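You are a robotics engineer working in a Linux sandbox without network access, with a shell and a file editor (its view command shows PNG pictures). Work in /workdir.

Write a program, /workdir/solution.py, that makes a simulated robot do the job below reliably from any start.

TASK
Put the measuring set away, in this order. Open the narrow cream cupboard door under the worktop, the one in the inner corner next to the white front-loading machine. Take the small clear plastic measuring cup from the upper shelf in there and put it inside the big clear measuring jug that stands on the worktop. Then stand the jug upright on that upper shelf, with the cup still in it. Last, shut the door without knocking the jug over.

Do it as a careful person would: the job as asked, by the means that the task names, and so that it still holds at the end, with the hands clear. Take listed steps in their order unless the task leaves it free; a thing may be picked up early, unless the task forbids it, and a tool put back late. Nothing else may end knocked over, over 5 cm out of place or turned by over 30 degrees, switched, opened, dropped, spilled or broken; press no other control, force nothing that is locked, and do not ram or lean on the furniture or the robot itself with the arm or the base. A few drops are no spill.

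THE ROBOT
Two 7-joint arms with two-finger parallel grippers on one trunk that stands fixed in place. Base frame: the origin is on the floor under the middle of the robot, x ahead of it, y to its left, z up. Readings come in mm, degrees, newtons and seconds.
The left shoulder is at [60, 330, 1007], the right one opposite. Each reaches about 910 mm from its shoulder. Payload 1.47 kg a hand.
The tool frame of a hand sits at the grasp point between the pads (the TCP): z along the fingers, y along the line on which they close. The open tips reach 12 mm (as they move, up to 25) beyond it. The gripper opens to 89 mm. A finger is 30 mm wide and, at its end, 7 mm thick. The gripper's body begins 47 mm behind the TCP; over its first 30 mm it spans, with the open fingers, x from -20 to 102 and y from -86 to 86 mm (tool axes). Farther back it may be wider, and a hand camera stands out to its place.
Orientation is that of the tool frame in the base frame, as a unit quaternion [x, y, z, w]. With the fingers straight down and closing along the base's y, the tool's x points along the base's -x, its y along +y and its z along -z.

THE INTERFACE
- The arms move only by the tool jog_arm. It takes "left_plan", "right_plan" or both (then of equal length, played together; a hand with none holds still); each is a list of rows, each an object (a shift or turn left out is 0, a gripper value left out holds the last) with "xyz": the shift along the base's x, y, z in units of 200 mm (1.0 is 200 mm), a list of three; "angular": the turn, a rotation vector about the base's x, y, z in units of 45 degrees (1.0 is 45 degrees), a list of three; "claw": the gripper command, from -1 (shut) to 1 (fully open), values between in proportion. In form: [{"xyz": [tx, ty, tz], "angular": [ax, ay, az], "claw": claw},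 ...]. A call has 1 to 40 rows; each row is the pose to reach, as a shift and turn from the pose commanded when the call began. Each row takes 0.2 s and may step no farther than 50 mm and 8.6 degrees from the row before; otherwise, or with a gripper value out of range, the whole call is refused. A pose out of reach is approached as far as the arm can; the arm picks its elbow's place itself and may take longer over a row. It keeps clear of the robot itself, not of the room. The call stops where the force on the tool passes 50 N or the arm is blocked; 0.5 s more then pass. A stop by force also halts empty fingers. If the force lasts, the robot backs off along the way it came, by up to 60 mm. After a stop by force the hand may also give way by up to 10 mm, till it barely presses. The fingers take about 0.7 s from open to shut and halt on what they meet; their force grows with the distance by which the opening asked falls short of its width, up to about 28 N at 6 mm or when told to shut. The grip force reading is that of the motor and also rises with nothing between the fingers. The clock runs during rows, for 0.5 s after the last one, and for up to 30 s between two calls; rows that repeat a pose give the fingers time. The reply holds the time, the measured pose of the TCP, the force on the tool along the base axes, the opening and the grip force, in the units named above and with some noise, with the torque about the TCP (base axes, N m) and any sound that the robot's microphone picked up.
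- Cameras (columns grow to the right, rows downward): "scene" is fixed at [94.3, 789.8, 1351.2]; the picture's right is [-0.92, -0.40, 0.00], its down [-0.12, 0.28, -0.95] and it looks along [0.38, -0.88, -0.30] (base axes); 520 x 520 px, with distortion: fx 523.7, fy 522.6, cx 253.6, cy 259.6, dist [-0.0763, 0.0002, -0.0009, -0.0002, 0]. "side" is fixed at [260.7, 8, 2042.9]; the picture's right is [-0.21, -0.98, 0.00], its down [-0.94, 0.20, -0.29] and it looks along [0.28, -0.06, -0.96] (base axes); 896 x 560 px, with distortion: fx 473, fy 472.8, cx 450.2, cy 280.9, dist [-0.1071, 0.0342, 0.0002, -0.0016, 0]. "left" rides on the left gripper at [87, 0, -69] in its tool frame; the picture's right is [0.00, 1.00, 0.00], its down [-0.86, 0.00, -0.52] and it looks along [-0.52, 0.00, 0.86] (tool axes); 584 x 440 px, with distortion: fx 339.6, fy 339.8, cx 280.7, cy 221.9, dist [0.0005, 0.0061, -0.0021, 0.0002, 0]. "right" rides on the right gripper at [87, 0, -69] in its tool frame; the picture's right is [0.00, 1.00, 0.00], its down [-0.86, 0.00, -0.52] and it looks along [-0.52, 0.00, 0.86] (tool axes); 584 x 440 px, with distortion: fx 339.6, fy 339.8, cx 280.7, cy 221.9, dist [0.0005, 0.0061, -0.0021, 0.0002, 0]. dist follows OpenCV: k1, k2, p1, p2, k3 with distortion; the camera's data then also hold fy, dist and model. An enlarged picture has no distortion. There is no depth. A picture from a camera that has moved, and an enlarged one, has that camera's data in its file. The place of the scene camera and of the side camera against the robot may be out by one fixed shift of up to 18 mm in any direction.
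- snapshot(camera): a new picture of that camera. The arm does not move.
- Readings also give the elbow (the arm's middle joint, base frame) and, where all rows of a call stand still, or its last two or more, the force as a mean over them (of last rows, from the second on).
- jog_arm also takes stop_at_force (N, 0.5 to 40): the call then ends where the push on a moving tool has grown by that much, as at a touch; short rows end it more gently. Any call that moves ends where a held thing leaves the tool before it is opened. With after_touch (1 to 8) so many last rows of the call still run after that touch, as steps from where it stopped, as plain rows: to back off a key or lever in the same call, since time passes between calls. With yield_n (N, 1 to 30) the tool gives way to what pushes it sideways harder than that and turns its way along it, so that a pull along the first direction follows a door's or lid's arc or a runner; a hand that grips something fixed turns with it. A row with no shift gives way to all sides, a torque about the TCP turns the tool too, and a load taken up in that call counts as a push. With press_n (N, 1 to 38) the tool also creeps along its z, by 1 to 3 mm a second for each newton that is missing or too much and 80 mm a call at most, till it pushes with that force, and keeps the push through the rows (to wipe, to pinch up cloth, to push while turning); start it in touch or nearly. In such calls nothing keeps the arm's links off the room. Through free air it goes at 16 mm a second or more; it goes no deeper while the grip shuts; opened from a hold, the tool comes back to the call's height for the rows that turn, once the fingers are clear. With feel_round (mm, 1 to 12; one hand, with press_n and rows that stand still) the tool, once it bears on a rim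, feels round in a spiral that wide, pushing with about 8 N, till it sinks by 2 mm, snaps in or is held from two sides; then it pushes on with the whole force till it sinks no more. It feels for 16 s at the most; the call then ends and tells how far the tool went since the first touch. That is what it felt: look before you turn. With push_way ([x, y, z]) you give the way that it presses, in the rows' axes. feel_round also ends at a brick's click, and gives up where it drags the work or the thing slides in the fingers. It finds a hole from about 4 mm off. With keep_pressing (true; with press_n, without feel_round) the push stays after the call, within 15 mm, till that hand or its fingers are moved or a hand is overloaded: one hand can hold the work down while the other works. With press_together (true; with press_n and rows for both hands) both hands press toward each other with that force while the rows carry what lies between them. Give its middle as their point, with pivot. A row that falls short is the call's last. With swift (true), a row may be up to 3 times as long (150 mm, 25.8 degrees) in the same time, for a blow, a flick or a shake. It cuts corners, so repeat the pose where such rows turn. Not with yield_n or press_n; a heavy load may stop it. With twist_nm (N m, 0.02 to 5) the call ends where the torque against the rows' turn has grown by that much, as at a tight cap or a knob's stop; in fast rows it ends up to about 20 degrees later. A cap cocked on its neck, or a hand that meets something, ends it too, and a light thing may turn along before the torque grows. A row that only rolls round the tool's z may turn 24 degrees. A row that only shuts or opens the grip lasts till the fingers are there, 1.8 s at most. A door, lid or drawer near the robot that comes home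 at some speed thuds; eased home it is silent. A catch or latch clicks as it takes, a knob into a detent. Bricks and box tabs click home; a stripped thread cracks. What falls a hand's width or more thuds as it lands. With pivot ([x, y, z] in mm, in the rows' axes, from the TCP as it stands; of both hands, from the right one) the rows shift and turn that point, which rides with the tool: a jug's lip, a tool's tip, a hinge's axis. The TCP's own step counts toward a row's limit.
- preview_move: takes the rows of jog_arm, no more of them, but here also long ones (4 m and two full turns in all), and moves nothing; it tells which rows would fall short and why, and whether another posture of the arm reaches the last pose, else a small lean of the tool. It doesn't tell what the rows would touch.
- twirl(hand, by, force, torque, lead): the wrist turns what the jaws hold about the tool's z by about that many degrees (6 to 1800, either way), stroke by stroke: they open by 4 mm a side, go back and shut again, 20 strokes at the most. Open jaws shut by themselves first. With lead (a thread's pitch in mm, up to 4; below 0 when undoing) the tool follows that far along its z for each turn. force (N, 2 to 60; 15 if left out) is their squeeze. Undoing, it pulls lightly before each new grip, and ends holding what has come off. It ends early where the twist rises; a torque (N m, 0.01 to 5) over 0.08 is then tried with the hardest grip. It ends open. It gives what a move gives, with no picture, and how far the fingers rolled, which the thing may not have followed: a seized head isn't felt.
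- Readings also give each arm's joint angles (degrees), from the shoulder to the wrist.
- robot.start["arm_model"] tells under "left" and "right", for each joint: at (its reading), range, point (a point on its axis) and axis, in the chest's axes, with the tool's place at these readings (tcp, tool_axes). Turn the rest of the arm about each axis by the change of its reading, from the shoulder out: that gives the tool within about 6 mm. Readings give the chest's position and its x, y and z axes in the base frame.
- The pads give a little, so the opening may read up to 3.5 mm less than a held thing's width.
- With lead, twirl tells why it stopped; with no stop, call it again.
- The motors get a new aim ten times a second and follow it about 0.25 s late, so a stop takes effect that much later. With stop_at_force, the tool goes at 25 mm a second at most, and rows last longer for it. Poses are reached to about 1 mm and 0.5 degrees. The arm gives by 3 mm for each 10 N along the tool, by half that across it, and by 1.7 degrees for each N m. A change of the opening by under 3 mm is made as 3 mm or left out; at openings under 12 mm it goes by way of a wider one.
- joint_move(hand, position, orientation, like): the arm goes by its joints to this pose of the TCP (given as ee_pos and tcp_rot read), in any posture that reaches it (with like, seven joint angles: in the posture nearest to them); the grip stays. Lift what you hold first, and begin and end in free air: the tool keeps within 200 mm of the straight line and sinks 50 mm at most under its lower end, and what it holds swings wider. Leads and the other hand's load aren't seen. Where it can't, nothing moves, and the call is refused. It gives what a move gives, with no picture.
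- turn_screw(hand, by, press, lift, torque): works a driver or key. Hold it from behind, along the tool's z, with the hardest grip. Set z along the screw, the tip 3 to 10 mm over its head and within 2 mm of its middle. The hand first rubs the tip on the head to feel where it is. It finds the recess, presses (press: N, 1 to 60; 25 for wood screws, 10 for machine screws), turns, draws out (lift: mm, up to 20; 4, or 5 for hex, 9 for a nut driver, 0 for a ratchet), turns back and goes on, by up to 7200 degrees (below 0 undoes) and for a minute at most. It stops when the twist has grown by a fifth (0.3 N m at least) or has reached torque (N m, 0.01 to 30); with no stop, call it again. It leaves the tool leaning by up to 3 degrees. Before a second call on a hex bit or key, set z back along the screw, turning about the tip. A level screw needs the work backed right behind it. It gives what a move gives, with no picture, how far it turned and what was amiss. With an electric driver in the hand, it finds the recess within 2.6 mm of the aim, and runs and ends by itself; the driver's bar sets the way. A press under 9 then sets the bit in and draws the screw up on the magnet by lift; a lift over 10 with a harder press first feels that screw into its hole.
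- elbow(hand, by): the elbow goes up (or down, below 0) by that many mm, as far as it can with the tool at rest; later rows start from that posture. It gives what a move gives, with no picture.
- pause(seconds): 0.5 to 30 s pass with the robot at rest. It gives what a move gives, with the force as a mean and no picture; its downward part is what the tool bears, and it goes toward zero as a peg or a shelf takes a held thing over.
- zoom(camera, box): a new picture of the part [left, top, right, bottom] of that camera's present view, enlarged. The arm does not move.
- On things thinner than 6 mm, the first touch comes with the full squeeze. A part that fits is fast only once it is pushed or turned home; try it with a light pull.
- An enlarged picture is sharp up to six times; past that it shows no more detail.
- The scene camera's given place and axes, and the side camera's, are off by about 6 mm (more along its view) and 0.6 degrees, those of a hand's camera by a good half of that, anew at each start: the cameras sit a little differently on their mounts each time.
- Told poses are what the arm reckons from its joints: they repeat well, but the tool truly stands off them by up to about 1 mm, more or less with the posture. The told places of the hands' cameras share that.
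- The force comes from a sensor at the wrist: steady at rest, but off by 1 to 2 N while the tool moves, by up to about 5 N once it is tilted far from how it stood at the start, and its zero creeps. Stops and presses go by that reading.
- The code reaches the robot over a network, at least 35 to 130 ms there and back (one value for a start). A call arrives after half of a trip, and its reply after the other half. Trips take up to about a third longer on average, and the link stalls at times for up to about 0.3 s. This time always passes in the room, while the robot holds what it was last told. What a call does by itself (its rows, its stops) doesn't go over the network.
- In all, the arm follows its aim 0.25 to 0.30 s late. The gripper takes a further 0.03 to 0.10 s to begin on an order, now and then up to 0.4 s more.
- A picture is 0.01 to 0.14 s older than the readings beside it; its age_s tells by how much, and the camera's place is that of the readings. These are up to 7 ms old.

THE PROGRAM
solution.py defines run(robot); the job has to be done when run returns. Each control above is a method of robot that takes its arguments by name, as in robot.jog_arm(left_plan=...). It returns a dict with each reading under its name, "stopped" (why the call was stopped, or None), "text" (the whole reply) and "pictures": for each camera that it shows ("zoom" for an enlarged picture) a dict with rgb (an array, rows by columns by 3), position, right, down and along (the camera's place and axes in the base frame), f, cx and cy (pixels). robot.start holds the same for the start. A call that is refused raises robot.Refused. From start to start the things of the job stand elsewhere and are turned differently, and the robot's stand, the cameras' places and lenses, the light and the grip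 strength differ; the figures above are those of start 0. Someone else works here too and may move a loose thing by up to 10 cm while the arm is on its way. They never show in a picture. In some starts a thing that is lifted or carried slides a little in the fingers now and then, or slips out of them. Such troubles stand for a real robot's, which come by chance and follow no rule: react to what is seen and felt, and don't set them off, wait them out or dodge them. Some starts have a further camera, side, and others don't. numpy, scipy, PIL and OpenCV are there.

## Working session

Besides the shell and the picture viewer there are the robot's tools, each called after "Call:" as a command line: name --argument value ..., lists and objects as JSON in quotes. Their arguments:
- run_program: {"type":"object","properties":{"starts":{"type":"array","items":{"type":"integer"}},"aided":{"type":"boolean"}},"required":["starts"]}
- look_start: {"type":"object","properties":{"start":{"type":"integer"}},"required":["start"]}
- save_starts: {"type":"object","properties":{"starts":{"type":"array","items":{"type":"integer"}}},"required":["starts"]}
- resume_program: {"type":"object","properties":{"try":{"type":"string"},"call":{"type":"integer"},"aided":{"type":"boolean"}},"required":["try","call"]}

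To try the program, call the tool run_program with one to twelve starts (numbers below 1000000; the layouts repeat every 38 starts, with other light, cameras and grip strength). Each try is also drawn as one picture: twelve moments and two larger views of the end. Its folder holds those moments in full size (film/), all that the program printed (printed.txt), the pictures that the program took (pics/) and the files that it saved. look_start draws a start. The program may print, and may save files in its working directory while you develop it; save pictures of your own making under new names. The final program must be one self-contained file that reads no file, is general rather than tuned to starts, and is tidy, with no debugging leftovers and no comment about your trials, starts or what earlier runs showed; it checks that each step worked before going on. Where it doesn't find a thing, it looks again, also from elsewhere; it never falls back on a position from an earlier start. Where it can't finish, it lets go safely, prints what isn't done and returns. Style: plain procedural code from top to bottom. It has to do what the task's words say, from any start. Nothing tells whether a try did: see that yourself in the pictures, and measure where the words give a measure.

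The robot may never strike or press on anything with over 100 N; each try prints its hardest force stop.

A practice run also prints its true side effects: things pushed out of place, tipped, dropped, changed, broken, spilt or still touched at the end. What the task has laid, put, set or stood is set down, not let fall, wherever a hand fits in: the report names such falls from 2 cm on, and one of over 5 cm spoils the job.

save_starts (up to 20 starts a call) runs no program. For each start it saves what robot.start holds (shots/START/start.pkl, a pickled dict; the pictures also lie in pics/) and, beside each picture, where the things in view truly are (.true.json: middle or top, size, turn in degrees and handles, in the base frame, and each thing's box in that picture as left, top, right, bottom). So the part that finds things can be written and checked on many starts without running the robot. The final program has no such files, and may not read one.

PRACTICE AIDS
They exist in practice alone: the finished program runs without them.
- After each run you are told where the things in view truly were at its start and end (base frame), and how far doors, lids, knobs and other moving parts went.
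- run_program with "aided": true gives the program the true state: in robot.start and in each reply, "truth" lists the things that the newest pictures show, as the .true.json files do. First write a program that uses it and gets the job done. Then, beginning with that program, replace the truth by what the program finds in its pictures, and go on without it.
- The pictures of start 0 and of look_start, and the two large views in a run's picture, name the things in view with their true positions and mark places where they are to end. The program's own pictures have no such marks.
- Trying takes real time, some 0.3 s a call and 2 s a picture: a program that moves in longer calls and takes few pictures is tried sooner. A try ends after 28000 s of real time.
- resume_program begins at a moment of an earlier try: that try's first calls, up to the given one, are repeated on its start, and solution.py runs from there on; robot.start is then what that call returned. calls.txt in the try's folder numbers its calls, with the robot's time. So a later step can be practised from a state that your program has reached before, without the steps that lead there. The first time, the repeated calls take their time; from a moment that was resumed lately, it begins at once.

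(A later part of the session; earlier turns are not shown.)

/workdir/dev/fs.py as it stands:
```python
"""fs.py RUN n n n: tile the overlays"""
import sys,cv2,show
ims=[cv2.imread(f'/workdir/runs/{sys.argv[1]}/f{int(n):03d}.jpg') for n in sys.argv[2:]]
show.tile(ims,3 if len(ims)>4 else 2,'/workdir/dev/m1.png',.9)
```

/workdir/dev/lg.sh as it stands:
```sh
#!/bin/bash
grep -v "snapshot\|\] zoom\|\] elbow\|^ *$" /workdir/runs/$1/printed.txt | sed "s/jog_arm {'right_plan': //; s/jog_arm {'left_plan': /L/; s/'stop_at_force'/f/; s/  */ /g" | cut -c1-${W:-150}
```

```bash
cd /workdir; W=220 dev/lg.sh 029_start78 | sed -n 1,200p | tail -n +25; ls runs/029_start78 | head -80
```

```text
 [15] L14} t 34.1 p [-154.7 -290.6 859.9] F [ 1.1 3.2 -0.1] gap 33.7 
 [16] L1} t 35.1 p [-155.5 -292. 860.3] F [-0.6 -0.1 0. ] gap 56.1 
 [17] L4} t 36.5 p [-180.9 -274.8 879. ] F [-0.8 -0.5 0. ] gap 56.1 
 options left widen_task (288, 17) 5.1
 options right widen_task (345, 42) 1.5
 options left parking_task (598, 89) 0.4
 [18] L5} t 43.6 p [-210.2 -244.4 906.5] F [-0.6 -0.6 0.1] gap 56.1 
 route left 598 ([41, 70], 1086) 0.4
 [19] L31} t 50.7 p [-638.3 -98.3 1161.1] F [-0.1 -0.4 0.5] gap 56.1 
 [21] L9} t 54.3 p [-666.6 -59.6 1337.2] F [-0.1 -0.5 0. ] gap 56.1 
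 route right 345 ([52, 38], 713) 0.6
 [22] 1} t 56.4 p [ -96.9 -903.7 1270.6] F [0.4 0.1 0.1] gap 0.0 
 [23] 21} t 61.2 p [-205.8 -298.9 1191.1] F [ 0.4 -0.1 0.4] gap 0.0 
 [24] 11} t 64.1 p [ -65.8 -329.4 982.7] F [ 0.5 -0.2 -0.3] gap 0.0 
 [25] 7} t 66.2 p [ -67. -329.4 891.6] F [ 0.6 -0.1 0. ] gap 0.0 
 [26] 24} t 71.6 p [-303.3 -146.1 892.3] F [ 0.9 -0.2 -0.2] gap 0.0 
 [27] 7} t 73.6 p [-296. -163.6 981.4] F [ 0.7 -0.8 -0.4] gap 0.0 
<< open_door True
>> nest_cup
>> search cup 533.0 0
 options left look_task (533, 80) 0.4
 options right look_task (567, 97) 0.4
 route right 567 ([49], 422) 0.2
 [28] 1} t 76.4 p [-296.1 -163.7 981.2] F [ 0.8 -0.8 -0.3] gap 88.8 
 [29] 13} t 79.7 p [-122.4 -268.1 849.3] F [ 0.8 -0.2 -0.5] gap 88.8 
 FIT[30] fit_standing cup [ 337. -210.7 533. ] yaw 0 tilt 0 q 0.33 share 1.00 | true [ 295.5 -215.5] z 533.0 tilt 0
 FIT[31] fit_standing cup [ 300.4 -215.4 533. ] yaw 0 tilt 0 q 0.35 share 1.00 | true [ 295.5 -215.5] z 533.0 tilt 0
<< search None
 options left cup_side_task None 1.0
 options left cup_side_task None 1.1
 options left cup_side_task None 1.4
 options left cup_side_task None 1.4
 options left cup_side_task None 1.7
 options left cup_side_task None 1.8
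 options right cup_side_task (710, 41) 3.1
 options right cup_side_task None 7.2
 options right cup_side_task None 15.0
 options right cup_side_task None 3.3
 options right cup_side_task None 3.5
 options right cup_side_task None 3.0
>> fetch_cup
 options right cup_side_task None 2.4
>> draw_cup_near 0
 options right cover_task None 17.7
 options right cover_task None 21.1
 options right cover_task (754, 15) 10.8
 options right look_task (430, 65) 0.8
 route right 430 ([54, 31], 637) 1.2
 [32] 8} t 112.6 p [-117. -277. 749.5] F [ 0.6 -0.8 -0.3] gap 88.8 
 [34] 8} t 116.2 p [ 23.7 -258.5 734.8] F [ 0.4 -0.8 -0.3] gap 88.8 
 FIT[35] fit_standing cup [ 301.3 -217.5 533. ] yaw 0 tilt 0 q 0.41 share 1.00 | true [ 295.5 -215.5] z 533.0 tilt 0
 FIT[36] fit_standing cup [ 304.6 -214.3 533. ] yaw 0 tilt 0 q 0.39 share 1.00 | true [ 295.5 -215.5] z 533.0 tilt 0
 options right jug_task (524, 34) 0.3
 route right 754 ([31, 39, 93, 94, 52, 43, 54, 59, 66, 33], 2813) 4.4
>> pick right jug
 [37] 4} t 123.4 p [ -13.1 -255.3 720. ] F [ 0.8 -0.5 -0.3] gap 88.8 
 route right 106 ([60, 49, 51, 39, 24], 1672) 2.1
 [38] 1} t 126.8 p [ -13.4 -255. 720.5] F [ 0.8 -0.6 -0.4] gap 48.5 
 [39] 7} t 128.8 p [-117.3 -277.3 748.9] F [ 1. -0.4 -0.9] gap 48.5 
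 [40] 26} t 134.6 p [-130.4 -296.4 877.1] F [ 1.1 -1.1 -0.8] gap 48.5 
 [43] 9} t 139.4 p [-142. -367.8 720.1] F [ 0.8 -1. -0.6] gap 48.5 
 [45] 10} t 143.1 p [-280.3 -215.2 750.8] F [ 1.4 -0.7 -0.5] gap 48.5 
 [46] 18} t 147.3 p [ -81.4 -518.4 1067. ] F [ 1.2 -1.1 -0.9] gap 48.5 
 [48] 1} t 149.2 p [ -81.6 -518.5 1067.2] F [ 1. -1.1 -0.5] gap 48.5 
 FIT[49] fit_standing jug [ 79.4 -489.9 936. ] yaw -169 tilt 0 q 0.56 share 0.92 | true [ 66.1 -491.7] z 936.0 yaw -170 tilt 0
 [50] 2} t 151.2 p [ -69.7 -518.5 1067.3] F [ 0.9 -1.1 -0.6] gap 48.5 
 [51] 7, f: 4} t 156.2 p [ -23.1 -510.6 977.3] F [ 1.1 -0.7 -0.7] gap 48.5 
>> grip right jug 48.0
 [52] 1} t 157.4 p [ -23.2 -510.7 977.4] F [ 1.1 -0.8 -0.7] gap 21.1 
 FIT[53] fit_standing jug [ 80.4 -490.9 936. ] yaw -167 tilt 0 q 0.37 share 0.88 | true [ 65.3 -492. ] z 936.0 yaw -168 tilt 0
<< grip True
 [54] 10} t 161.2 p [ -70.7 -518.4 1067.6] F [ 0.8 -1. -2.2] gap 21.1 
<< pick True
>> cover_and_draw right 0
 options right cover_task None 5.8
<< cover_and_draw None
>> set_aside right
 options right worktop_task (363, 30) 0.4
 [55] 4} t 168.8 p [ -48.5 -528.6 1085.6] F [ 0.9 -0.9 -2.4] gap 21.1 
 route right 363 ([37], 962) 0.6
 [56] 32} t 171.6 p [ -48.1 -504.4 1099.2] F [ 1.2 -0.8 -0.7] gap 0.0 STOP stopped in row 9 (right hand): the held thing left the tool; the commanded pose is now the measured one 
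>> lose_hold right
<< lose_hold None
<< set_aside False
<< draw_cup_near True
<< fetch_cup True
>> search jug 936.0 0
 options left look_task (544, 99) 0.4
 options right look_task (578, 107) 0.4
 [57] 4} t 173.8 p [ -44.1 -517.4 1136.9] F [ 1. -1. -0.4] gap 0.0 ['heard: thud, thud']
 route right 578 ([41], 871) 0.3
 [58] 1} t 175.4 p [ -44.1 -517.3 1136.8] F [ 0.8 -1. -0.4] gap 88.8 
 [59] 23} t 180.7 p [-110.2 -430.3 1315.7] F [ 0.7 -1.1 -0.5] gap 88.8 
 [60] 23} t 185.9 p [-215.2 -324.6 1372.9] F [ 1.2 -1.1 -0.9] gap 88.8 
 FIT[63] fit_standing jug [ 208.6 -355.5 936. ] yaw -30 tilt 0 q 0.27 share 1.00 | true [-144.9 -708.9] z -49.0 yaw -25 tilt 86
 FIT[64] fit_standing jug [ 210.1 -356.9 936. ] yaw -32 tilt 0 q 0.23 share 1.00 | true [-144.9 -708.9] z -49.0 yaw -25 tilt 86
<< search None
>> search jug 936.0 0.6
 options left look_task (443, 88) 0.4
 options right look_task (577, 107) 0.4
 route right 577 ([69], 151) 0.2
 [65] 9} t 192.7 p [-152.1 -461.7 1443.9] F [ 0.8 -0.6 -0.6] gap 88.8 
 FIT[67] fit_standing jug [ 467.9 -522.8 936. ] yaw 158 tilt 0 q 0.28 share 1.00 | true [-144.9 -708.9] z -49.0 yaw -25 tilt 86
 FIT[68] fit_standing jug [ 467.5 -524.4 936. ] yaw 156 tilt 0 q 0.25 share 1.00 | true [-144.9 -708.9] z -49.0 yaw -25 tilt 86
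<< search None
>> search jug 936.0 1
 options left look_task None 2.0
 options right look_task (566, 101) 0.3
 route right 566 ([75], 120) 0.2
 [69] 7} t 200.3 p [ -51.8 -489.7 1442.8] F [ 1. -0.6 -0.8] gap 88.8 
 FIT[70] fit_standing jug [530.7 106.9 936. ] yaw 52 tilt 0 q 0.26 share 1.00 | true [-144.9 -708.9] z -49.0 yaw -25 tilt 86
 FIT[71] fit_standing jug [532.1 108.1 936. ] yaw 59 tilt 0 q 0.19 share 1.00 | true [-144.9 -708.9] z -49.0 yaw -25 tilt 86
<< search None
>> search jug 533.0 0
 options left look_task (521, 81) 0.4
 options right look_task (562, 94) 0.4
 route right 562 ([62], 620) 0.2
 [72] 22} t 208.5 p [-150.9 -301.4 847.4] F [ 1.3 -0.6 -0.5] gap 88.8 
 FIT[74] fit_standing jug [ 188.1 -158.4 533. ] yaw -27 tilt 0 q 0.33 share 1.00 | true [-144.9 -708.9] z -49.0 yaw -25 tilt 86
 FIT[75] fit_standing jug [ 189.3 -158.5 533. ] yaw -47 tilt 0 q 0.31 share 1.00 | true [-144.9 -708.9] z -49.0 yaw -25 tilt 86
<< search None
>> search jug 936.0 1
 options left look_task (542, 90) 0.4
 options right look_task (581, 106) 0.4
 route right 581 ([42], 711) 0.2
 [76] 22} t 217.6 p [-186.6 -495.7 1428.4] F [ 0.4 -0.7 -0.5] gap 88.8 
 FIT[78] fit_standing jug [ 214.9 -374.8 936. ] yaw 57 tilt 0 q 0.23 share 1.00 | true [-144.9 -708.9] z -49.0 yaw -25 tilt 86
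 FIT[79] fit_standing jug [ 218.3 -378.3 936. ] yaw 57 tilt 0 q 0.19 share 1.00 | true [-144.9 -708.9] z -49.0 yaw -25 tilt 86
<< search None
>> search jug 533.0 1
 options left look_task (470, 78) 0.4
 options right look_task (549, 82) 0.4
 route right 549 ([36], 645) 0.2
 [80] 23} t 227.1 p [-143.4 -186. 862.9] F [ 0.8 -0.5 0.1] gap 88.8 
 FIT[82] fit_standing jug [ 187.2 -133.9 533. ] yaw -67 tilt 0 q 0.29 share 1.00 | true [-144.9 -708.9] z -49.0 yaw -25 tilt 86
 FIT[83] fit_standing jug [ 188.9 -159.4 533. ] yaw -40 tilt 0 q 0.28 share 1.00 | true [-144.9 -708.9] z -49.0 yaw -25 tilt 86
<< search None
>> search jug 936.0 1
 options left look_task (556, 90) 0.5
 options right look_task (574, 105) 0.4
 [84] 4} t 232.6 p [-151.7 -206.2 882.5] F [ 1. -0.6 -0.4] gap 88.8 
 route right 574 ([63], 483) 0.2
 [85] 17} t 236.9 p [-164.7 -349.1 1302.7] F [ 0.4 -0.6 -0.5] gap 88.8 
 FIT[87] fit_standing jug [ 354. -392.3 936. ] yaw -175 tilt 0 q 0.32 share 1.00 | true [-144.9 -708.9] z -49.0 yaw -25 tilt 86
 FIT[88] fit_standing jug [ 328.4 -378. 936. ] yaw -165 tilt 0 q 0.26 share 1.00 | true [-144.9 -708.9] z -49.0 yaw -25 tilt 86
<< search None
<< nest_cup False
>> let_go
<< let_go None
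Not done: put the cup into the jug; stand the jug on the shelf; shut the door
END real 672 clock 238.0
calls.txt
f000.jpg
f005.jpg
f006.jpg
f011.jpg
f030.jpg
f031.jpg
f035.jpg
f036.jpg
f049.jpg
f053.jpg
f063.jpg
f064.jpg
f067.jpg
f068.jpg
f070.jpg
f071.jpg
f074.jpg
f075.jpg
f078.jpg
f079.jpg
f082.jpg
f083.jpg
f087.jpg
f088.jpg
film
film.png
job006_open_door.pkl
job027_nest_cup.pkl
job031_fetch_cup.pkl
job054_cover_and_draw.pkl
pics
printed.txt
solution.py
w000_fit_room.pkl
w005_fit_standing.pkl
w006_fit_standing.pkl
w011_refine_room.pkl
w030_fit_standing.pkl
w031_fit_standing.pkl
w035_fit_standing.pkl
w036_fit_standing.pkl
w049_fit_standing.pkl
w053_fit_standing.pkl
w063_fit_standing.pkl
w064_fit_standing.pkl
w067_fit_standing.pkl
w068_fit_standing.pkl
w070_fit_standing.pkl
w071_fit_standing.pkl
w074_fit_standing.pkl
w075_fit_standing.pkl
w078_fit_standing.pkl
w079_fit_standing.pkl
w082_fit_standing.pkl
w083_fit_standing.pkl
w087_fit_standing.pkl
w088_fit_standing.pkl
```

```bash
cd /workdir; cat runs/029_start78/calls.txt | sed -n 45,62p | cut -c1-250; grep -n "\[5[2-7]\]" runs/029_start78/printed.txt | cut -c1-300; ls runs/029_start78/film; ls runs | tail -80 | tr '\n' ' '
```

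```text
45 143.1 s jog_arm
46 147.3 s jog_arm
47 148.3 s elbow
48 149.2 s jog_arm
49 149.3 s snapshot
50 151.2 s jog_arm
51 156.2 s jog_arm
52 157.4 s jog_arm
53 157.4 s snapshot
54 161.2 s jog_arm
55 168.8 s jog_arm
56 171.6 s jog_arm
57 173.8 s jog_arm
58 175.4 s jog_arm
59 180.7 s jog_arm
60 185.9 s jog_arm
61 187.2 s elbow
62 187.3 s snapshot
111:  [52] jog_arm {'right_plan': 1} t 157.4 p [ -23.2 -510.7  977.4] F [ 1.1 -0.8 -0.7] gap 21.1  
112:  [53] snapshot {'camera': 'right'}
113:   FIT[53] fit_standing jug [  80.4 -490.9  936. ] yaw -167 tilt 0 q 0.37 share 0.88 | true [  65.3 -492. ] z 936.0 yaw -168 tilt 0
115:  [54] jog_arm {'right_plan': 10} t 161.2 p [ -70.7 -518.4 1067.6] F [ 0.8 -1.  -2.2] gap 21.1  
122:  [55] jog_arm {'right_plan': 4} t 168.8 p [ -48.5 -528.6 1085.6] F [ 0.9 -0.9 -2.4] gap 21.1  
124:  [56] jog_arm {'right_plan': 32} t 171.6 p [ -48.1 -504.4 1099.2] F [ 1.2 -0.8 -0.7] gap 0.0 STOP stopped in row 9 (right hand): the held thing left the tool; the commanded pose is now the measured one 
133:  [57] jog_arm {'right_plan': 4} t 173.8 p [ -44.1 -517.4 1136.9] F [ 1.  -1.  -0.4] gap 0.0  ['heard: thud, thud']
00_0s.png
01_14s.png
02_29s.png
03_51s.png
04_64s.png
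05_80s.png
06_123s.png
07_143s.png
08_161s.png
09_193s.png
10_220s.png
11_239s.png
013_start2 013_start22 013_start26 013_start3 013_start30 013_start6 013_start8 013_start9 014_start11 014_start12 014_start15 014_start16 014_start17 014_start18 014_start20 014_start21 014_start23 014_start4 014_start5 014_start7 015_start24 015_start25 015_start27 015_start28 015_start29 015_start31 015_start32 015_start33 015_start34 015_start35 015_start36 015_start37 016_start11 016_start4 017_start0 018_start0 019_start0 020_start1 020_start15 020_start22 020_start4 021_start22 022_start22 022_start4 023_start4 024_start4 025_start11 025_start15 025_start4 025_start5 026_start21 026_start22 026_start4 026_start5 027_start38 027_start39 028_start10 028_start11 028_start12 028_start13 028_start15 028_start17 028_start26 028_start3 028_start37 028_start6 028_start7 028_start8 029_start100 029_start101 029_start103 029_start104 029_start108 029_start78 029_start90 029_start92 029_start94 029_start95 029_start96 029_start99 
```

View /workdir/runs/029_start78/film.png

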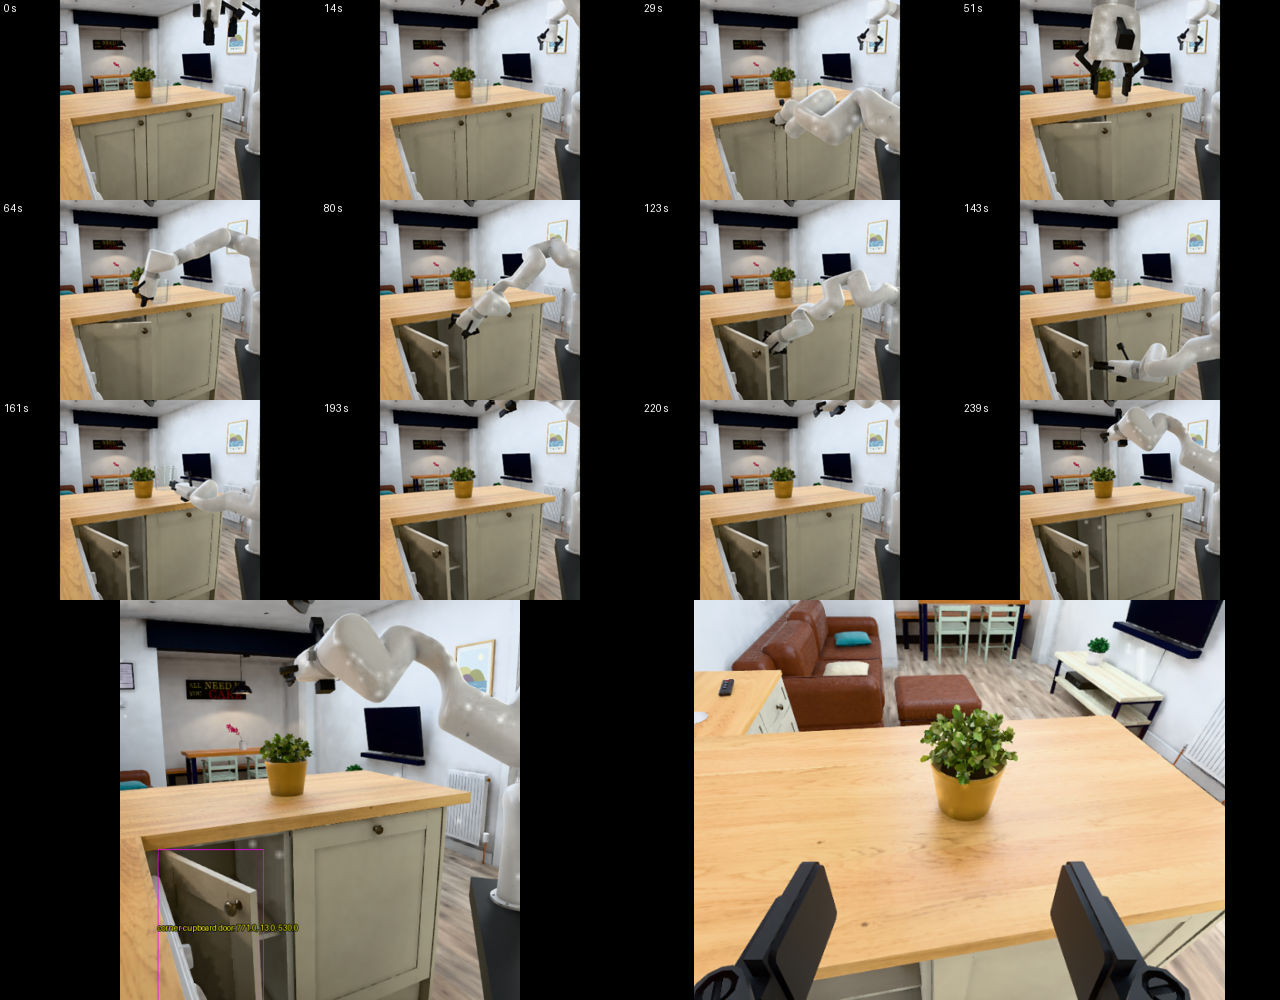

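View /workdir/runs/029_start78/f053.jpg

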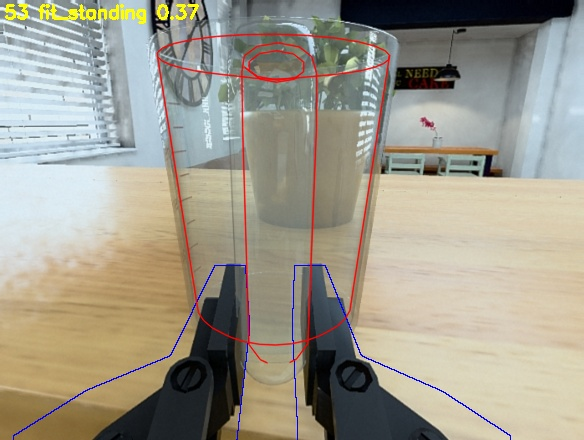

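```bash
cd /workdir; W=200 dev/lg.sh 029_start95 | grep -n "cover_and_draw" | head; W=170 dev/lg.sh 029_start95 | awk '/>> cover_and_draw/{f=1} f{print} /<< cover_and_draw/{f=0; print "-----"}' | grep -v "^ \[[0-9]*\] [0-9]*} t" | cut -c1-190 | head -90
```

```text
107:>> cover_and_draw right 12.0
119:<< cover_and_draw None
274:>> cover_and_draw right 12.0
284:<< cover_and_draw None
462:>> cover_and_draw right 12.0
471:<< cover_and_draw None
529:>> cover_and_draw right 12.0
539:<< cover_and_draw None
599:>> cover_and_draw right 12.0
613:<< cover_and_draw None
>> cover_and_draw right 12.0
 options right cover_task (1087, 15) 5.2
 route right 1087 ([34, 34, 33, 33, 44, 36], 1780) 3.1
 FIT[69] fit_held jug [ -0.9 -251.6 801.7] yaw -179 tilt 179 q 0.77 share 0.66 | true [ 1.4 -251.6] z 652.0 yaw -179 tilt 177
 in hand moved [ 7. 1.9 11.2] [-0.4 5.5 -1.3] error [ 5.9 0.9 -0.5] [ 0. -2.2 -0.5]
 options right cover_task None 6.8
<< cover_and_draw None
-----
>> cover_and_draw right 12.0
 options right cover_task (1217, 15) 4.9
 route right 1217 ([38, 33, 33, 34], 1431) 2.5
 FIT[175] fit_held jug [ -17.6 -255.5 835.8] yaw 179 tilt 173 q 0.68 share 0.74 | true [ -20.5 -259. ] z 679.0 yaw 177 tilt 173
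 in hand moved [ 3. 3.3 -29. ] [-0.6 -1. -2.3] error [-14.4 3.8 2.4] [-0.3 1.5 -2.5]
 options right cover_task None 5.6
<< cover_and_draw None
-----
>> cover_and_draw right 12.0
 options right cover_task (1093, 14) 5.3
 route right 1093 ([41, 33, 26], 1523) 2.5
 FIT[288] fit_held jug [ -25.9 -267.1 809. ] yaw -178 tilt 176 q 0.72 share 0.68 | true [ -16.3 -266. ] z 662.0 yaw -178 tilt 178
 in hand moved [11.9 1.9 6.7] [-0.4 1.8 -1.3] error [ 6.2 -0.2 0.9] [ 0. -1.8 0.7]
 options right cover_task None 5.2
<< cover_and_draw None
-----
>> cover_and_draw right 12.0
 options right cover_task (1169, 14) 5.1
 route right 1169 ([56, 56, 33, 22], 1137) 3.5
 FIT[330] fit_held jug [ -10.1 -269.7 818.5] yaw 180 tilt 175 q 0.63 share 0.85 | true [ -1.5 -270.3] z 663.0 yaw 180 tilt 175
 in hand moved [ 7.3 -0.4 -2.9] [ 0.1 -0.1 0.3] error [-0.9 0.8 -0.2] [-0. 1.8 -0.1]
 options right cover_task None 5.1
<< cover_and_draw None
-----
>> cover_and_draw right 12.0
 options right cover_task (1222, 15) 5.2
 route right 1222 ([62, 46, 48, 38, 38, 32, 35, 21], 1353) 4.0
 FIT[384] fit_held jug [ -3.4 -267. 795.7] yaw 176 tilt 176 q 0.58 share 0.75 | true [ -0.8 -269.5] z 643.0 yaw 175 tilt 176
 in hand moved [5. 0.9 4.6] [-0.2 3.1 -0.6] error [-3.7 2.1 0.5] [-0.1 0.5 -1.4]
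 options right cover_task None 5.5
<< cover_and_draw None
-----
>> cover_and_draw right 12.0
 options right cover_task (1138, 14) 4.6
 route right 1138 ([61, 52, 32, 35, 28, 31], 1086) 2.6
 FIT[434] fit_held jug [ -19.8 -264.8 801.5] yaw 174 tilt 176 q 0.63 share 0.80 | true [ -17.1 -266. ] z 649.0 yaw 174 tilt 176
 in hand moved [4. 1.6 1.3] [-0.3 0.6 -1.1] error [-3.2 1. 0.9] [-0. 0.7 -0.4]
 options right cover_task (217, 12) 4.7
 route right 217 ([38], 106) 0.3
 FIT[438] fit_held jug [ -52. -267.4 768.7] yaw 175 tilt 174 q 0.60 share 0.80 | true [ -44.7 -269.5] z 613.0 yaw 174 tilt 174
 in hand moved [ 0.8 -0.4 -0.5] [0.1 0. 0.3] error [-2.9 1.7 1.1] [-0.1 1.3 -0.9]
 [440] 6, f: 3} t 1353.0 p [ 259. -272.7 703.4] F [ 0.3 -1.3 -0.2] gap 21.7 STOP stopped in row 4 (right hand): the force on the tool changed by as much as was asked; the
<< cover_and_draw None
-----
>> cover_and_draw right 12.0
 options right cover_task (1297, 15) 4.8
 route right 1297 ([61, 52, 32, 32, 31, 31, 39, 25], 1281) 3.4
 FIT[497] fit_held jug [ -8.7 -267.2 808.7] yaw 170 tilt 177 q 0.61 share 0.80 | true [ -3.1 -268.6] z 657.0 yaw 170 tilt 178
 in hand moved [ 9.4 -1.1 0.5] [0.2 1.3 0.8] error [ 1.5 0.4 -1.3] [-0. 0.5 -0.3]
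 options right cover_task None 4.7
<< cover_and_draw None
-----
>> cover_and_draw right 12.0
 options right cover_task (1157, 14) 4.9
 route right 1157 ([56, 56, 31, 35, 31, 23], 1171) 3.3
 FIT[550] fit_held jug [ -15. -264.2 785.1] yaw 174 tilt 174 q 0.69 share 0.69 | true [ -3.6 -265.4] z 634.0 yaw 174 tilt 176
 in hand moved [12.6 1.9 5.3] [-0.4 1.1 -1.3] error [4. 0.2 1.7] [ 0. -1.3 0.1]
 options right cover_task None 4.9
<< cover_and_draw None
-----
>> cover_and_draw right 12.0
 options right cover_task (1252, 15) 4.6
 route right 1252 ([56, 63, 52, 32, 35, 31, 22], 1172) 3.3
 FIT[601] fit_held jug [ -4.8 -263. 811.1] yaw 173 tilt 171 q 0.68 share 0.84 | true [ 8.4 -263.6] z 650.0 yaw 173 tilt 171
 in hand moved [14.3 2.5 -7.2] [-0.4 -3.1 -1.7] error [-1.9 -0.4 0.7] [0.1 2.2 0.4]
 options right cover_task None 4.3
<< cover_and_draw None
-----
>> cover_and_draw right 12.0
 options right cover_task (1331, 14) 4.5
 route right 1331 ([55, 46, 46, 52, 32, 32, 33, 23], 1182) 3.4
 FIT[656] fit_held jug [ -8.3 -264.3 798.2] yaw 176 tilt 178 q 0.71 share 0.70 | true [ -2.9 -264. ] z 651.0 yaw 177 tilt 179
 in hand moved [10.2 3.1 5.6] [-0.6 2.5 -2.1] error [ 3.1 -0.1 -0.2] [ 0. -0.8 0.3]
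 options right cover_task None 4.6
<< cover_and_draw None
-----
```

```bash
cd /workdir; W=200 dev/lg.sh 029_start108 | awk '/>> fetch_cup/{f=1} f{print}' | cut -c1-190
```

```text
>> fetch_cup
 options right cup_side_task None 2.9
>> draw_cup_near 0
 options right cover_task (406, 37) 8.1
 options right cover_task (330, 39) 7.7
 options right cover_task (763, 37) 11.0
 options right look_task (400, 61) 2.2
 route right 400 ([56, 32, 55, 42, 39], 1456) 8.3
 [34] 10} t 104.4 p [ -57.3 -236.2 1086.9] F [ 0.4 -0.1 -1. ] gap 88.8 
 [35] 15} t 108.1 p [-243.6 -306.6 767.4] F [ 0.6 -0.1 -1.1] gap 88.8 
 [37] 17} t 113.4 p [-261.4 -344.1 845.9] F [ 0.6 -0.3 -0.7] gap 88.8 
 [38] 16} t 117.3 p [-252.1 -283. 796.2] F [-0.3 -0.1 -0.3] gap 88.8 
 [39] 13} t 120.6 p [ 41. -251.6 741.2] F [ 0.8 -0.1 -1.4] gap 88.8 
 FIT[41] fit_standing cup [ 286.9 -331.3 533. ] yaw 0 tilt 0 q 0.34 share 1.00 | true [ 279.8 -326.6] z 533.0 tilt 0
 FIT[42] fit_standing cup [ 289.3 -329.9 533. ] yaw 0 tilt 0 q 0.45 share 1.00 | true [ 279.8 -326.6] z 533.0 tilt 0
 options right jug_task (595, 39) 0.3
 route right 406 ([58, 39, 39, 25], 1878) 2.7
>> pick right jug
 [43] 3} t 127.2 p [ 32. -249. 723.6] F [ 1.1 -0.2 -1.4] gap 88.8 
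 route right 154 ([31, 54, 39], 1085) 1.9
 [44] 1} t 130.1 p [ 32. -249.3 723.6] F [ 1.1 0. -1.5] gap 47.5 
 [45] 13} t 133.3 p [-252.8 -322.6 876.1] F [ 0.8 0.1 -1.1] gap 47.5 
 [46] 10} t 136.0 p [ -74.3 -281.6 1003.8] F [ 1.2 -0.3 -1.3] gap 47.5 
 [48] 9} t 139.6 p [ 89.2 -243.5 1093.1] F [ 0.9 -0.2 -1.4] gap 47.5 
 [49] 1} t 140.5 p [ 87.4 -242.8 1093.1] F [ 0.9 -0.8 -0.8] gap 47.5 
 FIT[50] fit_standing jug [ 199.4 -349.4 936. ] yaw 141 tilt 0 q 0.69 share 0.96 | true [ 195.7 -342.4] z 936.0 yaw 142 tilt 0
 [51] 2} t 142.7 p [ 81.2 -251.7 1092.8] F [ 1. -0.4 -1.1] gap 47.5 
 [52] 7, f: 4} t 147.7 p [ 118.6 -282.8 1002.2] F [ 1.1 -0.5 -1. ] gap 47.5 
>> grip right jug 48.0
 [53] 1} t 148.9 p [ 118.4 -282.9 1002.5] F [ 0.6 -0.6 -0.6] gap 21.4 
 FIT[54] fit_standing jug [ 203.5 -349.8 936. ] yaw 142 tilt 0 q 0.66 share 0.71 | true [ 195.8 -342.2] z 936.0 yaw 143 tilt 0
<< grip True
 [55] 10} t 152.7 p [ 81.2 -251.2 1092.3] F [ 1.1 -0.6 -2.6] gap 22.1 
<< pick True
>> cover_and_draw right 0
 options right cover_task (292, 36) 0.7
 route right 292 ([63, 44, 46, 41, 39, 26], 1724) 3.1
 [56] 3} t 157.5 p [ 88.4 -243.7 1092.8] F [ 1.3 -0.7 -3. ] gap 22.1 
 [57] 18} t 161.8 p [-261. -240.7 1130.4] F [ 1.9 -0.2 -2.3] gap 22.1 
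 [59] 11} t 165.9 p [-140.9 -310.9 1058.7] F [ 1.2 -0.2 -2.8] gap 22.1 
 [62] 14} t 171.9 p [-298.1 -303.7 1041.3] F [ 1.8 0. -2.8] gap 22.1 
 [65] 10} t 176.5 p [-224. -279.1 876.7] F [ 0.9 -0.6 -3.1] gap 22.1 
 [67] 10} t 180.5 p [-107.9 -254.6 744.6] F [-4. -1.2 -4.1] gap 22.8 
 FIT[69] fit_held jug [ -95. -259.7 882.4] yaw 169 tilt 134 q 0.29 share 0.54 | true [ -52.9 -272.1] z 720.0 yaw 168 tilt 157
 in hand moved [ 88.4 -2.8 -71.4] [ -0.8 -44.9 1.3] error [10.1 5.5 21.5] [ -0.7 -15.2 -0.8]
 [70] 27} t 188.9 p [ 191.3 -257.5 703.4] F [ 1.4 -0.3 -3. ] gap 22.4 
 [71] 8, f: 3} t 191.1 p [ 198.1 -261.8 683.1] F [ 1.3 0. -2.7] gap 22.4 
 [72] 8, f: 6} t 193.3 p [ 203.2 -264.3 666.5] F [ 1.1 -0.1 -2.7] gap 22.4 
 [73] 34} t 200.8 p [ 36.8 -237.8 700.5] F [ 1.5 -0.1 -2.8] gap 22.1 
<< cover_and_draw None
>> set_aside right
 options right worktop_task (592, 30) 0.4
 [74] 4} t 202.7 p [ 18.2 -226.9 716.1] F [ -1.7 -2.6 -25.5] gap 22.1 
 route right 592 ([28, 28, 35, 45], 1283) 3.6
 [75] 8} t 207.4 p [-100.3 -248.6 765.6] F [ -0.5 1.6 -10.9] gap 22.1 
 [78] 10} t 212.5 p [-224.5 -274.9 847. ] F [ 1.2 -0.2 -3.3] gap 22.1 
 [79] 16} t 216.4 p [-250.8 -264.3 1023.5] F [ 1.6 -0.1 -3.2] gap 22.1 
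 [81] 25} t 223.2 p [ 25.7 -330.5 1086.8] F [-7. 5.9 21.8] gap 31.4 
 route right 592 ([46], 43) 0.3
 [83] 3} t 225.9 p [ 26.9 -329. 1087. ] F [-10.9 16.1 42.4] gap 31.7 
 route right 592 ([47], 39) 0.3
 [84] 3} t 227.2 p [ 27.5 -328.4 1088.8] F [-1.5 0.5 4.3] gap 27.7 STOP stopped in row 2 (right hand): the force on the tool passed its limit at 55 N (the readings are from after the stop); 
 route right 592 ([46], 44) 0.3
 [85] 4} t 229.1 p [ 27.7 -328.8 1088.6] F [-5.1 11.3 31.1] gap 28.1 
<< set_aside False
<< draw_cup_near True
<< fetch_cup True
<< nest_cup False
>> let_go
>> set_aside right
 options right worktop_task (477, 30) 0.4
 route right 477 ([32], 345) 0.3
 [86] 6} t 231.0 p [ 41. -337.1 1086.2] F [ 2.8 -0.3 4.1] gap 27.7 STOP stopped in row 4 (right hand): the force on the tool passed its limit at 63 N (the readings are from after the stop); 
 [87] 4} t 232.6 p [ 38.6 -306.8 1094.2] F [ 0.9 -0.3 -3.2] gap 26.1 
 route right 477 ([45], 400) 0.3
 [88] 7} t 234.9 p [ 72.8 -346.2 1086.2] F [ 0.7 4.9 18.3] gap 26.1 
 route right 477 ([51], 31) 0.3
 [90] 3} t 237.8 p [ 73.2 -346. 1086.6] F [ 3.5 10.7 34.9] gap 26.1 
 route right 477 ([44], 364) 0.3
 [91] 4} t 239.7 p [ 87.5 -324.4 1060.7] F [1. 0.6 0.1] gap 21.4 
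<< set_aside False
>> set_aside right
 options right worktop_task (488, 30) 0.3
 route right 488 ([45], 56) 0.3
 [93] 4} t 243.1 p [ 87.1 -317.3 1077.9] F [ 0.9 -0.6 -2.9] gap 21.1 
 FIT[94] fit_held jug [ 158.4 -400.8 1058.1] yaw 131 tilt 15 q 0.56 share 0.34 | true [ 11.8 -372.8] z 926.0 yaw 55 tilt 82
 in hand moved [-5. 0.5 46.5] [ 0. 14.5 -0.3] error [ 68. -136. 81.6] [-2.9 21.4 76.1]
>> lower right 48.0
 [95] 6} t 246.1 p [ 90.3 -320.4 1057.9] F [ 0.6 -0.6 -2.7] gap 21.1 
 [96] 20, f: 7} t 247.4 p [ 90.4 -320.1 1055.6] F [ 0.5 -0.5 -2.9] gap 20.8 STOP stopped in row 3 (right hand): the force on the tool changed by as much as was asked; the commanded pose now 
 [97] 1} t 248.3 p [ 89.2 -319.8 1058.1] F [ 0.7 -0.4 -2.8] gap 20.8 
<< lower False
<< set_aside False
>> set_aside right
 options right worktop_task (667, 30) 1.2
 route right 667 ([51], 18) 0.8
 [98] 3} t 250.4 p [ 89.7 -321.8 1058.1] F [ 0.7 -0.6 -2.7] gap 20.8 
 FIT[99] fit_held jug [ 152.3 -404.6 1017.6] yaw 127 tilt 4 q 0.53 share 0.32 | true [ 4.1 -368.3] z 915.0 yaw 49 tilt 96
 in hand moved [-2.7 6.9 7.1] [ 1.7 -3.5 -3.5] error [ 65.5 -135.8 63.4] [20. 20.8 75.9]
>> lower right 48.0
 [100] 3} t 252.8 p [ 84.8 -317.4 1047.6] F [0.3 0.7 3.3] gap 20.5 
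 [101] 21, f: 7} t 255.0 p [ 86.4 -318.5 1019.1] F [ 0.9 -0.6 -2.1] gap 17.2 STOP stopped in row 8 (right hand): the force on the tool changed by as much as was asked; the commanded pose now
 [102] 3} t 256.3 p [ 85.2 -317.7 1044.9] F [ 0.8 -0.6 -3. ] gap 17.2 
<< lower False
<< set_aside False
<< let_go None
Not done: put the cup into the jug; stand the jug on the shelf; shut the door
END real 719 clock 256.3
```

```bash
cd /workdir/dev; python fs.py 029_start108 54 69 94 99 && ls -la m1.png ../m1.png 2>/dev/null; grep -n "\[5[5-9]\]\|\[6[0-9]\]" ../runs/029_start108/printed.txt | cut -c1-200; cat harness.py
```

```text
-rw-r--r-- 1 agent agent 1106727 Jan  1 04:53 m1.png
7:   route left 597 ([57], 561) 0.3
114:  [55] jog_arm {'right_plan': 10} t 152.7 p [  81.2 -251.2 1092.3] F [ 1.1 -0.6 -2.6] gap 22.1  
119:  [56] jog_arm {'right_plan': 3} t 157.5 p [  88.4 -243.7 1092.8] F [ 1.3 -0.7 -3. ] gap 22.1  
120:  [57] jog_arm {'right_plan': 18} t 161.8 p [-261.  -240.7 1130.4] F [ 1.9 -0.2 -2.3] gap 22.1  
121:  [58] elbow {'hand': 'right', 'by': np.float64(-21.89122313897201)} t 163.0 p [-260.9 -240.8 1129.9] F [ 1.1 -0.1 -2.8] gap 22.1  
122:  [59] jog_arm {'right_plan': 11} t 165.9 p [-140.9 -310.9 1058.7] F [ 1.2 -0.2 -2.8] gap 22.1  
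123:  [60] elbow {'hand': 'right', 'by': np.float64(9.574537813709185)} t 166.9 p [-141.1 -310.7 1059. ] F [ 1.6 -0.1 -2.9] gap 22.1  
124:  [61] elbow {'hand': 'right', 'by': np.float64(6.267269954523954)} t 167.9 p [-141.3 -311.3 1059.3] F [ 1.6 -0.1 -2.9] gap 22.1  
125:  [62] jog_arm {'right_plan': 14} t 171.9 p [-298.1 -303.7 1041.3] F [ 1.8  0.  -2.8] gap 22.1  
126:  [63] elbow {'hand': 'right', 'by': np.float64(17.983049567686294)} t 172.9 p [-297.7 -303.8 1041.2] F [ 1.6  0.  -2.8] gap 22.1  
127:  [64] elbow {'hand': 'right', 'by': np.float64(17.913285053300115)} t 173.8 p [-297.7 -303.8 1041.2] F [ 1.4 -0.3 -2.8] gap 22.1  
128:  [65] jog_arm {'right_plan': 10} t 176.5 p [-224.  -279.1  876.7] F [ 0.9 -0.6 -3.1] gap 22.1  
129:  [66] elbow {'hand': 'right', 'by': np.float64(12.84985909756415)} t 177.6 p [-224.2 -279.2  877. ] F [ 0.9 -0.2 -3.1] gap 22.1  
130:  [67] jog_arm {'right_plan': 10} t 180.5 p [-107.9 -254.6  744.6] F [-4.  -1.2 -4.1] gap 22.8  
131:  [68] elbow {'hand': 'right', 'by': np.float64(-21.202535891546177)} t 181.5 p [-107.5 -254.4  744. ] F [-3.2 -1.2 -6.5] gap 22.8  
132:  [69] snapshot {'camera': 'right'}
133:   FIT[69] fit_held jug [ -95.  -259.7  882.4] yaw 169 tilt 134 q 0.29 share 0.54 | true [ -52.9 -272.1] z 720.0 yaw 168 tilt 157
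"""Development only: logs calls and views, gives the truth."""
import os
os.environ['OMP_NUM_THREADS']='1'
import pickle,time,numpy as np,vis,sim
import main as M
np.set_printoptions(precision=1,suppress=True,linewidth=200)
class Log:
    def __init__(s,robot): s.robot=robot;s.start=robot.start;s.Refused=robot.Refused;s.T={};s.note(robot.start);s.job=None;s.n=0
    def note(s,r):
        t=r.get('truth') or []
        if isinstance(t,dict): t=t.get('things') or sum((v if isinstance(v,list) else v.get('things',[]) for v in t.values() if isinstance(v,(list,dict))),[])
        for x in t: s.T[x['name']]=x
    def __getattr__(s,name):
        f=getattr(s.robot,name)
        def g(**kw):
            r=f(**kw);s.n+=1;s.note(r);j=s.job
            h=kw.get('hand') or ('left' if 'left_plan' in kw else 'right' if 'right_plan' in kw else None)
            rest={k:(len(v) if k.endswith('plan') else v) for k,v in kw.items()}
            if h and j:
                k={**j,'reading':r}
                print(f'  [{s.n}] {name}',rest,'t',r['clock'],'p',M.tool_pose(k,h)[:3,3],'F',M.force_on(k,h),'gap',M.gap_of(k,h),'STOP '+str(r['stopped']) if r.get('stopped') else '',[l for l in r['text'].split('\n') if 'sound' in l.lower() or 'heard' in l.lower()] or '')
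            else: print(f'  [{s.n}] {name}',rest)
            return r
        return g
def layout_of(st):
    best=None
    for s in range(38):
        o=pickle.load(open(f'/workdir/shots/{s}/start.pkl','rb'))
        d=np.abs(o['pictures']['left']['rgb'][::8,::8].astype(float)/o['pictures']['left']['rgb'].mean((0,1))-st['pictures']['left']['rgb'][::8,::8]/st['pictures']['left']['rgb'].mean((0,1))).mean()
        if best is None or d<best[0]: best=(d,s)
    return best[1]
def begin(robot,s=None):
    rb=Log(robot)
    if s is None:
        j=rb.T.get('measuring jug')
        s=min(range(38),key=lambda k:np.linalg.norm(np.subtract(vis.truth(k)['measuring jug']['centre'],j['centre']))) if j else layout_of(robot.start)
    job=sim.new_job(rb,s);rb.job=job;job['things']=sim.true_things(s);job['layout']=s
    print('layout',s,{k:v[:2,3] for k,v in job['things'].items()})
    pr=getattr(M.plan_route,'orig',M.plan_route)
    def plan(job,side,task):
        t=time.time();r=pr(job,side,task);print('   route',side,len(task['room']),r and sim.route_least(job,side,r),round(time.time()-t,1));return r
    plan.orig=pr;M.plan_route=plan
    return job
def true_cup(job):
    c=job['robot'].T.get('egg water measure')
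    return None if c is None else np.linalg.inv(sim.room_of(job['layout']))@M.shift(*c['centre'][:2],c['foot_top_z'][0])
def keep(job,name,view):
    if view is not None:
        n=job['robot'].n
        pickle.dump({**view,'truth':dict(job['robot'].T),'layout':job['layout'],'room':job['room'],'reading':{k:v for k,v in job['reading'].items() if k!='pictures'}},open(f'v{n:03d}_{name}.pkl','wb'))
def true_pose(job,name):
    if name=='cup': return true_cup(job)
    j=job['robot'].T['measuring jug'];X=sim.true_things(job['layout'],job['robot'].T)['jug'];X[2,3]=j['foot_top_z'][0];return X
def report(job,tag):
    T=job['robot'].T;o=[]
    for n,k in (('jug','measuring jug'),('cup','egg water measure')):
        if k in T: X=true_pose(job,n);o.append(f"{n} {X[:3,3]} yaw {M.heading_of(X[:,0]):.0f} tilt {T[k]['tilt']}")
    print('TRUE',tag,' | '.join(o))
def aided_look(job,side,name):
    keep(job,name+'near',M.snapshot(job,side));report(job,'look '+name)
    X=true_pose(job,name)
    if name=='cup': X=M.shift(*X[:3,3])
    job['things'][name]=X;return True
def spy(job):
    """snapshots after grips and releases"""
    sg=getattr(M.set_gap,'orig',M.set_gap);rw=getattr(M.reach_with,'orig',M.reach_with)
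    def set_gap(job,side,gap):
        keep(job,'before',M.snapshot(job,side));report(job,'before gap')
        r=sg(job,side,gap);keep(job,'after',M.snapshot(job,side));report(job,'after gap');return r
    def reach_with(job,side,task):
        if job['held']: keep(job,'held',M.snapshot(job,side));report(job,'held');print('   moment',job['reading'][side+'_moment'],'expected',(M.tool_pose(job,side)@np.linalg.inv(job['held'][1]))[:3,3])
        r=rw(job,side,task)
        if job['held']: keep(job,'held',M.snapshot(job,side));report(job,'arrived');print('   expected',(M.tool_pose(job,side)@np.linalg.inv(job['held'][1]))[:3,3])
        return r
    set_gap.orig=sg;reach_with.orig=rw;M.set_gap=set_gap;M.reach_with=reach_with
def unspy():
    M.set_gap=getattr(M.set_gap,'orig',M.set_gap);M.reach_with=getattr(M.reach_with,'orig',M.reach_with)
SIZE={'jug':(72,125),'cup':(38,70)}
def fresh(job,side,name,tag):
    key={'jug':'measuring jug','cup':'egg water measure'}[name];old=job['robot'].T.pop(key,None)
    v=M.snapshot(job,side);v['belief']={k:x.copy() for k,x in job['things'].items()};v['held']=job['held'];v['side']=side;v['door']=job['door'];keep(job,tag,v)
    if key not in job['robot'].T: print('NOT IN VIEW',name);return False
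    report(job,tag);return True
def a_locate(job,side,name):
    if not fresh(job,side,name,name+'near'): job['things'].pop(name);return False
    X=true_pose(job,name)
    if job['robot'].T[{'jug':'measuring jug','cup':'egg water measure'}[name]]['tilt']>20: print('EVENT tipped',name);raise KeyError('tipped')
    if name=='cup': X=M.shift(*X[:3,3])
    d=np.linalg.norm(X[:3,3]-job['things'][name][:3,3])
    if d>12: print('EVENT moved',name,round(d))
    job['things'][name]=X;return True
def a_know(job,name):
    if name in job['things']: return True
    print('EVENT lost',name);return False
def a_grasp(job,side):
    fresh(job,side,'jug','inhand');j=job['robot'].T['measuring jug'];X=M.tool_pose(job,side)@np.linalg.inv(job['held'][1])
    Y=fit_true_jug(j,job['base'],X);d=M.difference(np.eye(4),np.linalg.inv(X)@Y);print('   in hand off by',d[0],d[1]);job['held']='jug',np.linalg.inv(Y)@M.tool_pose(job,side);return True
def aid(job):
    M.locate,M.know,M.measure_grasp=a_locate,a_know,a_grasp
    lw=getattr(M.lower,'orig',M.lower)
    def lower(job,side,way,gap):
        name=job['held'][0];fresh(job,side,name,'held'+name);print('   expected',(M.tool_pose(job,side)@np.linalg.inv(job['held'][1]))[:3,3]);return lw(job,side,way,gap)
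    lower.orig=lw;M.lower=lower
    sh=getattr(M.still_held,'orig',M.still_held)
    def still_held(job,side):
        h=job['held'];r=sh(job,side)
        if h and not r: print('EVENT slipped',h[0]);fresh(job,side,h[0],'slipped')
        return r
    still_held.orig=sh;M.still_held=still_held

A_=np.linspace(0,2*np.pi,72);HULL=np.vstack([np.c_[48.5*np.cos(A_),48.5*np.sin(A_),0*A_],np.c_[60*np.cos(A_),60*np.sin(A_),145+0*A_],[[-72,0,145],[98,0,20],[101,0,111],[96,0,130],[82,0,136]]])
def fit_true_jug(j,base,X):
    h=M.apply(base,np.array(j['handles'],float))[0];a=np.arange(-25,25,.25);H=M.shift(94.9,0,79.5)
    Y=X@H@M.spin('y',a);Y[:,:3,3]=h;Y=Y@np.linalg.inv(H);z=M.apply(Y,HULL)[...,2]
    Y=Y[np.argmin(np.abs(z.min(1)-j['foot_top_z'][0])+np.abs(z.max(1)-j['foot_top_z'][1]))]
    c=M.apply(base,np.array([j['centre']],float))[0];d=(M.heading_of(h-c)-M.heading_of(Y[:,0])+180)%360-180
    return M.shift(*h)@M.spin('z',d)@M.shift(*-h)@Y
```

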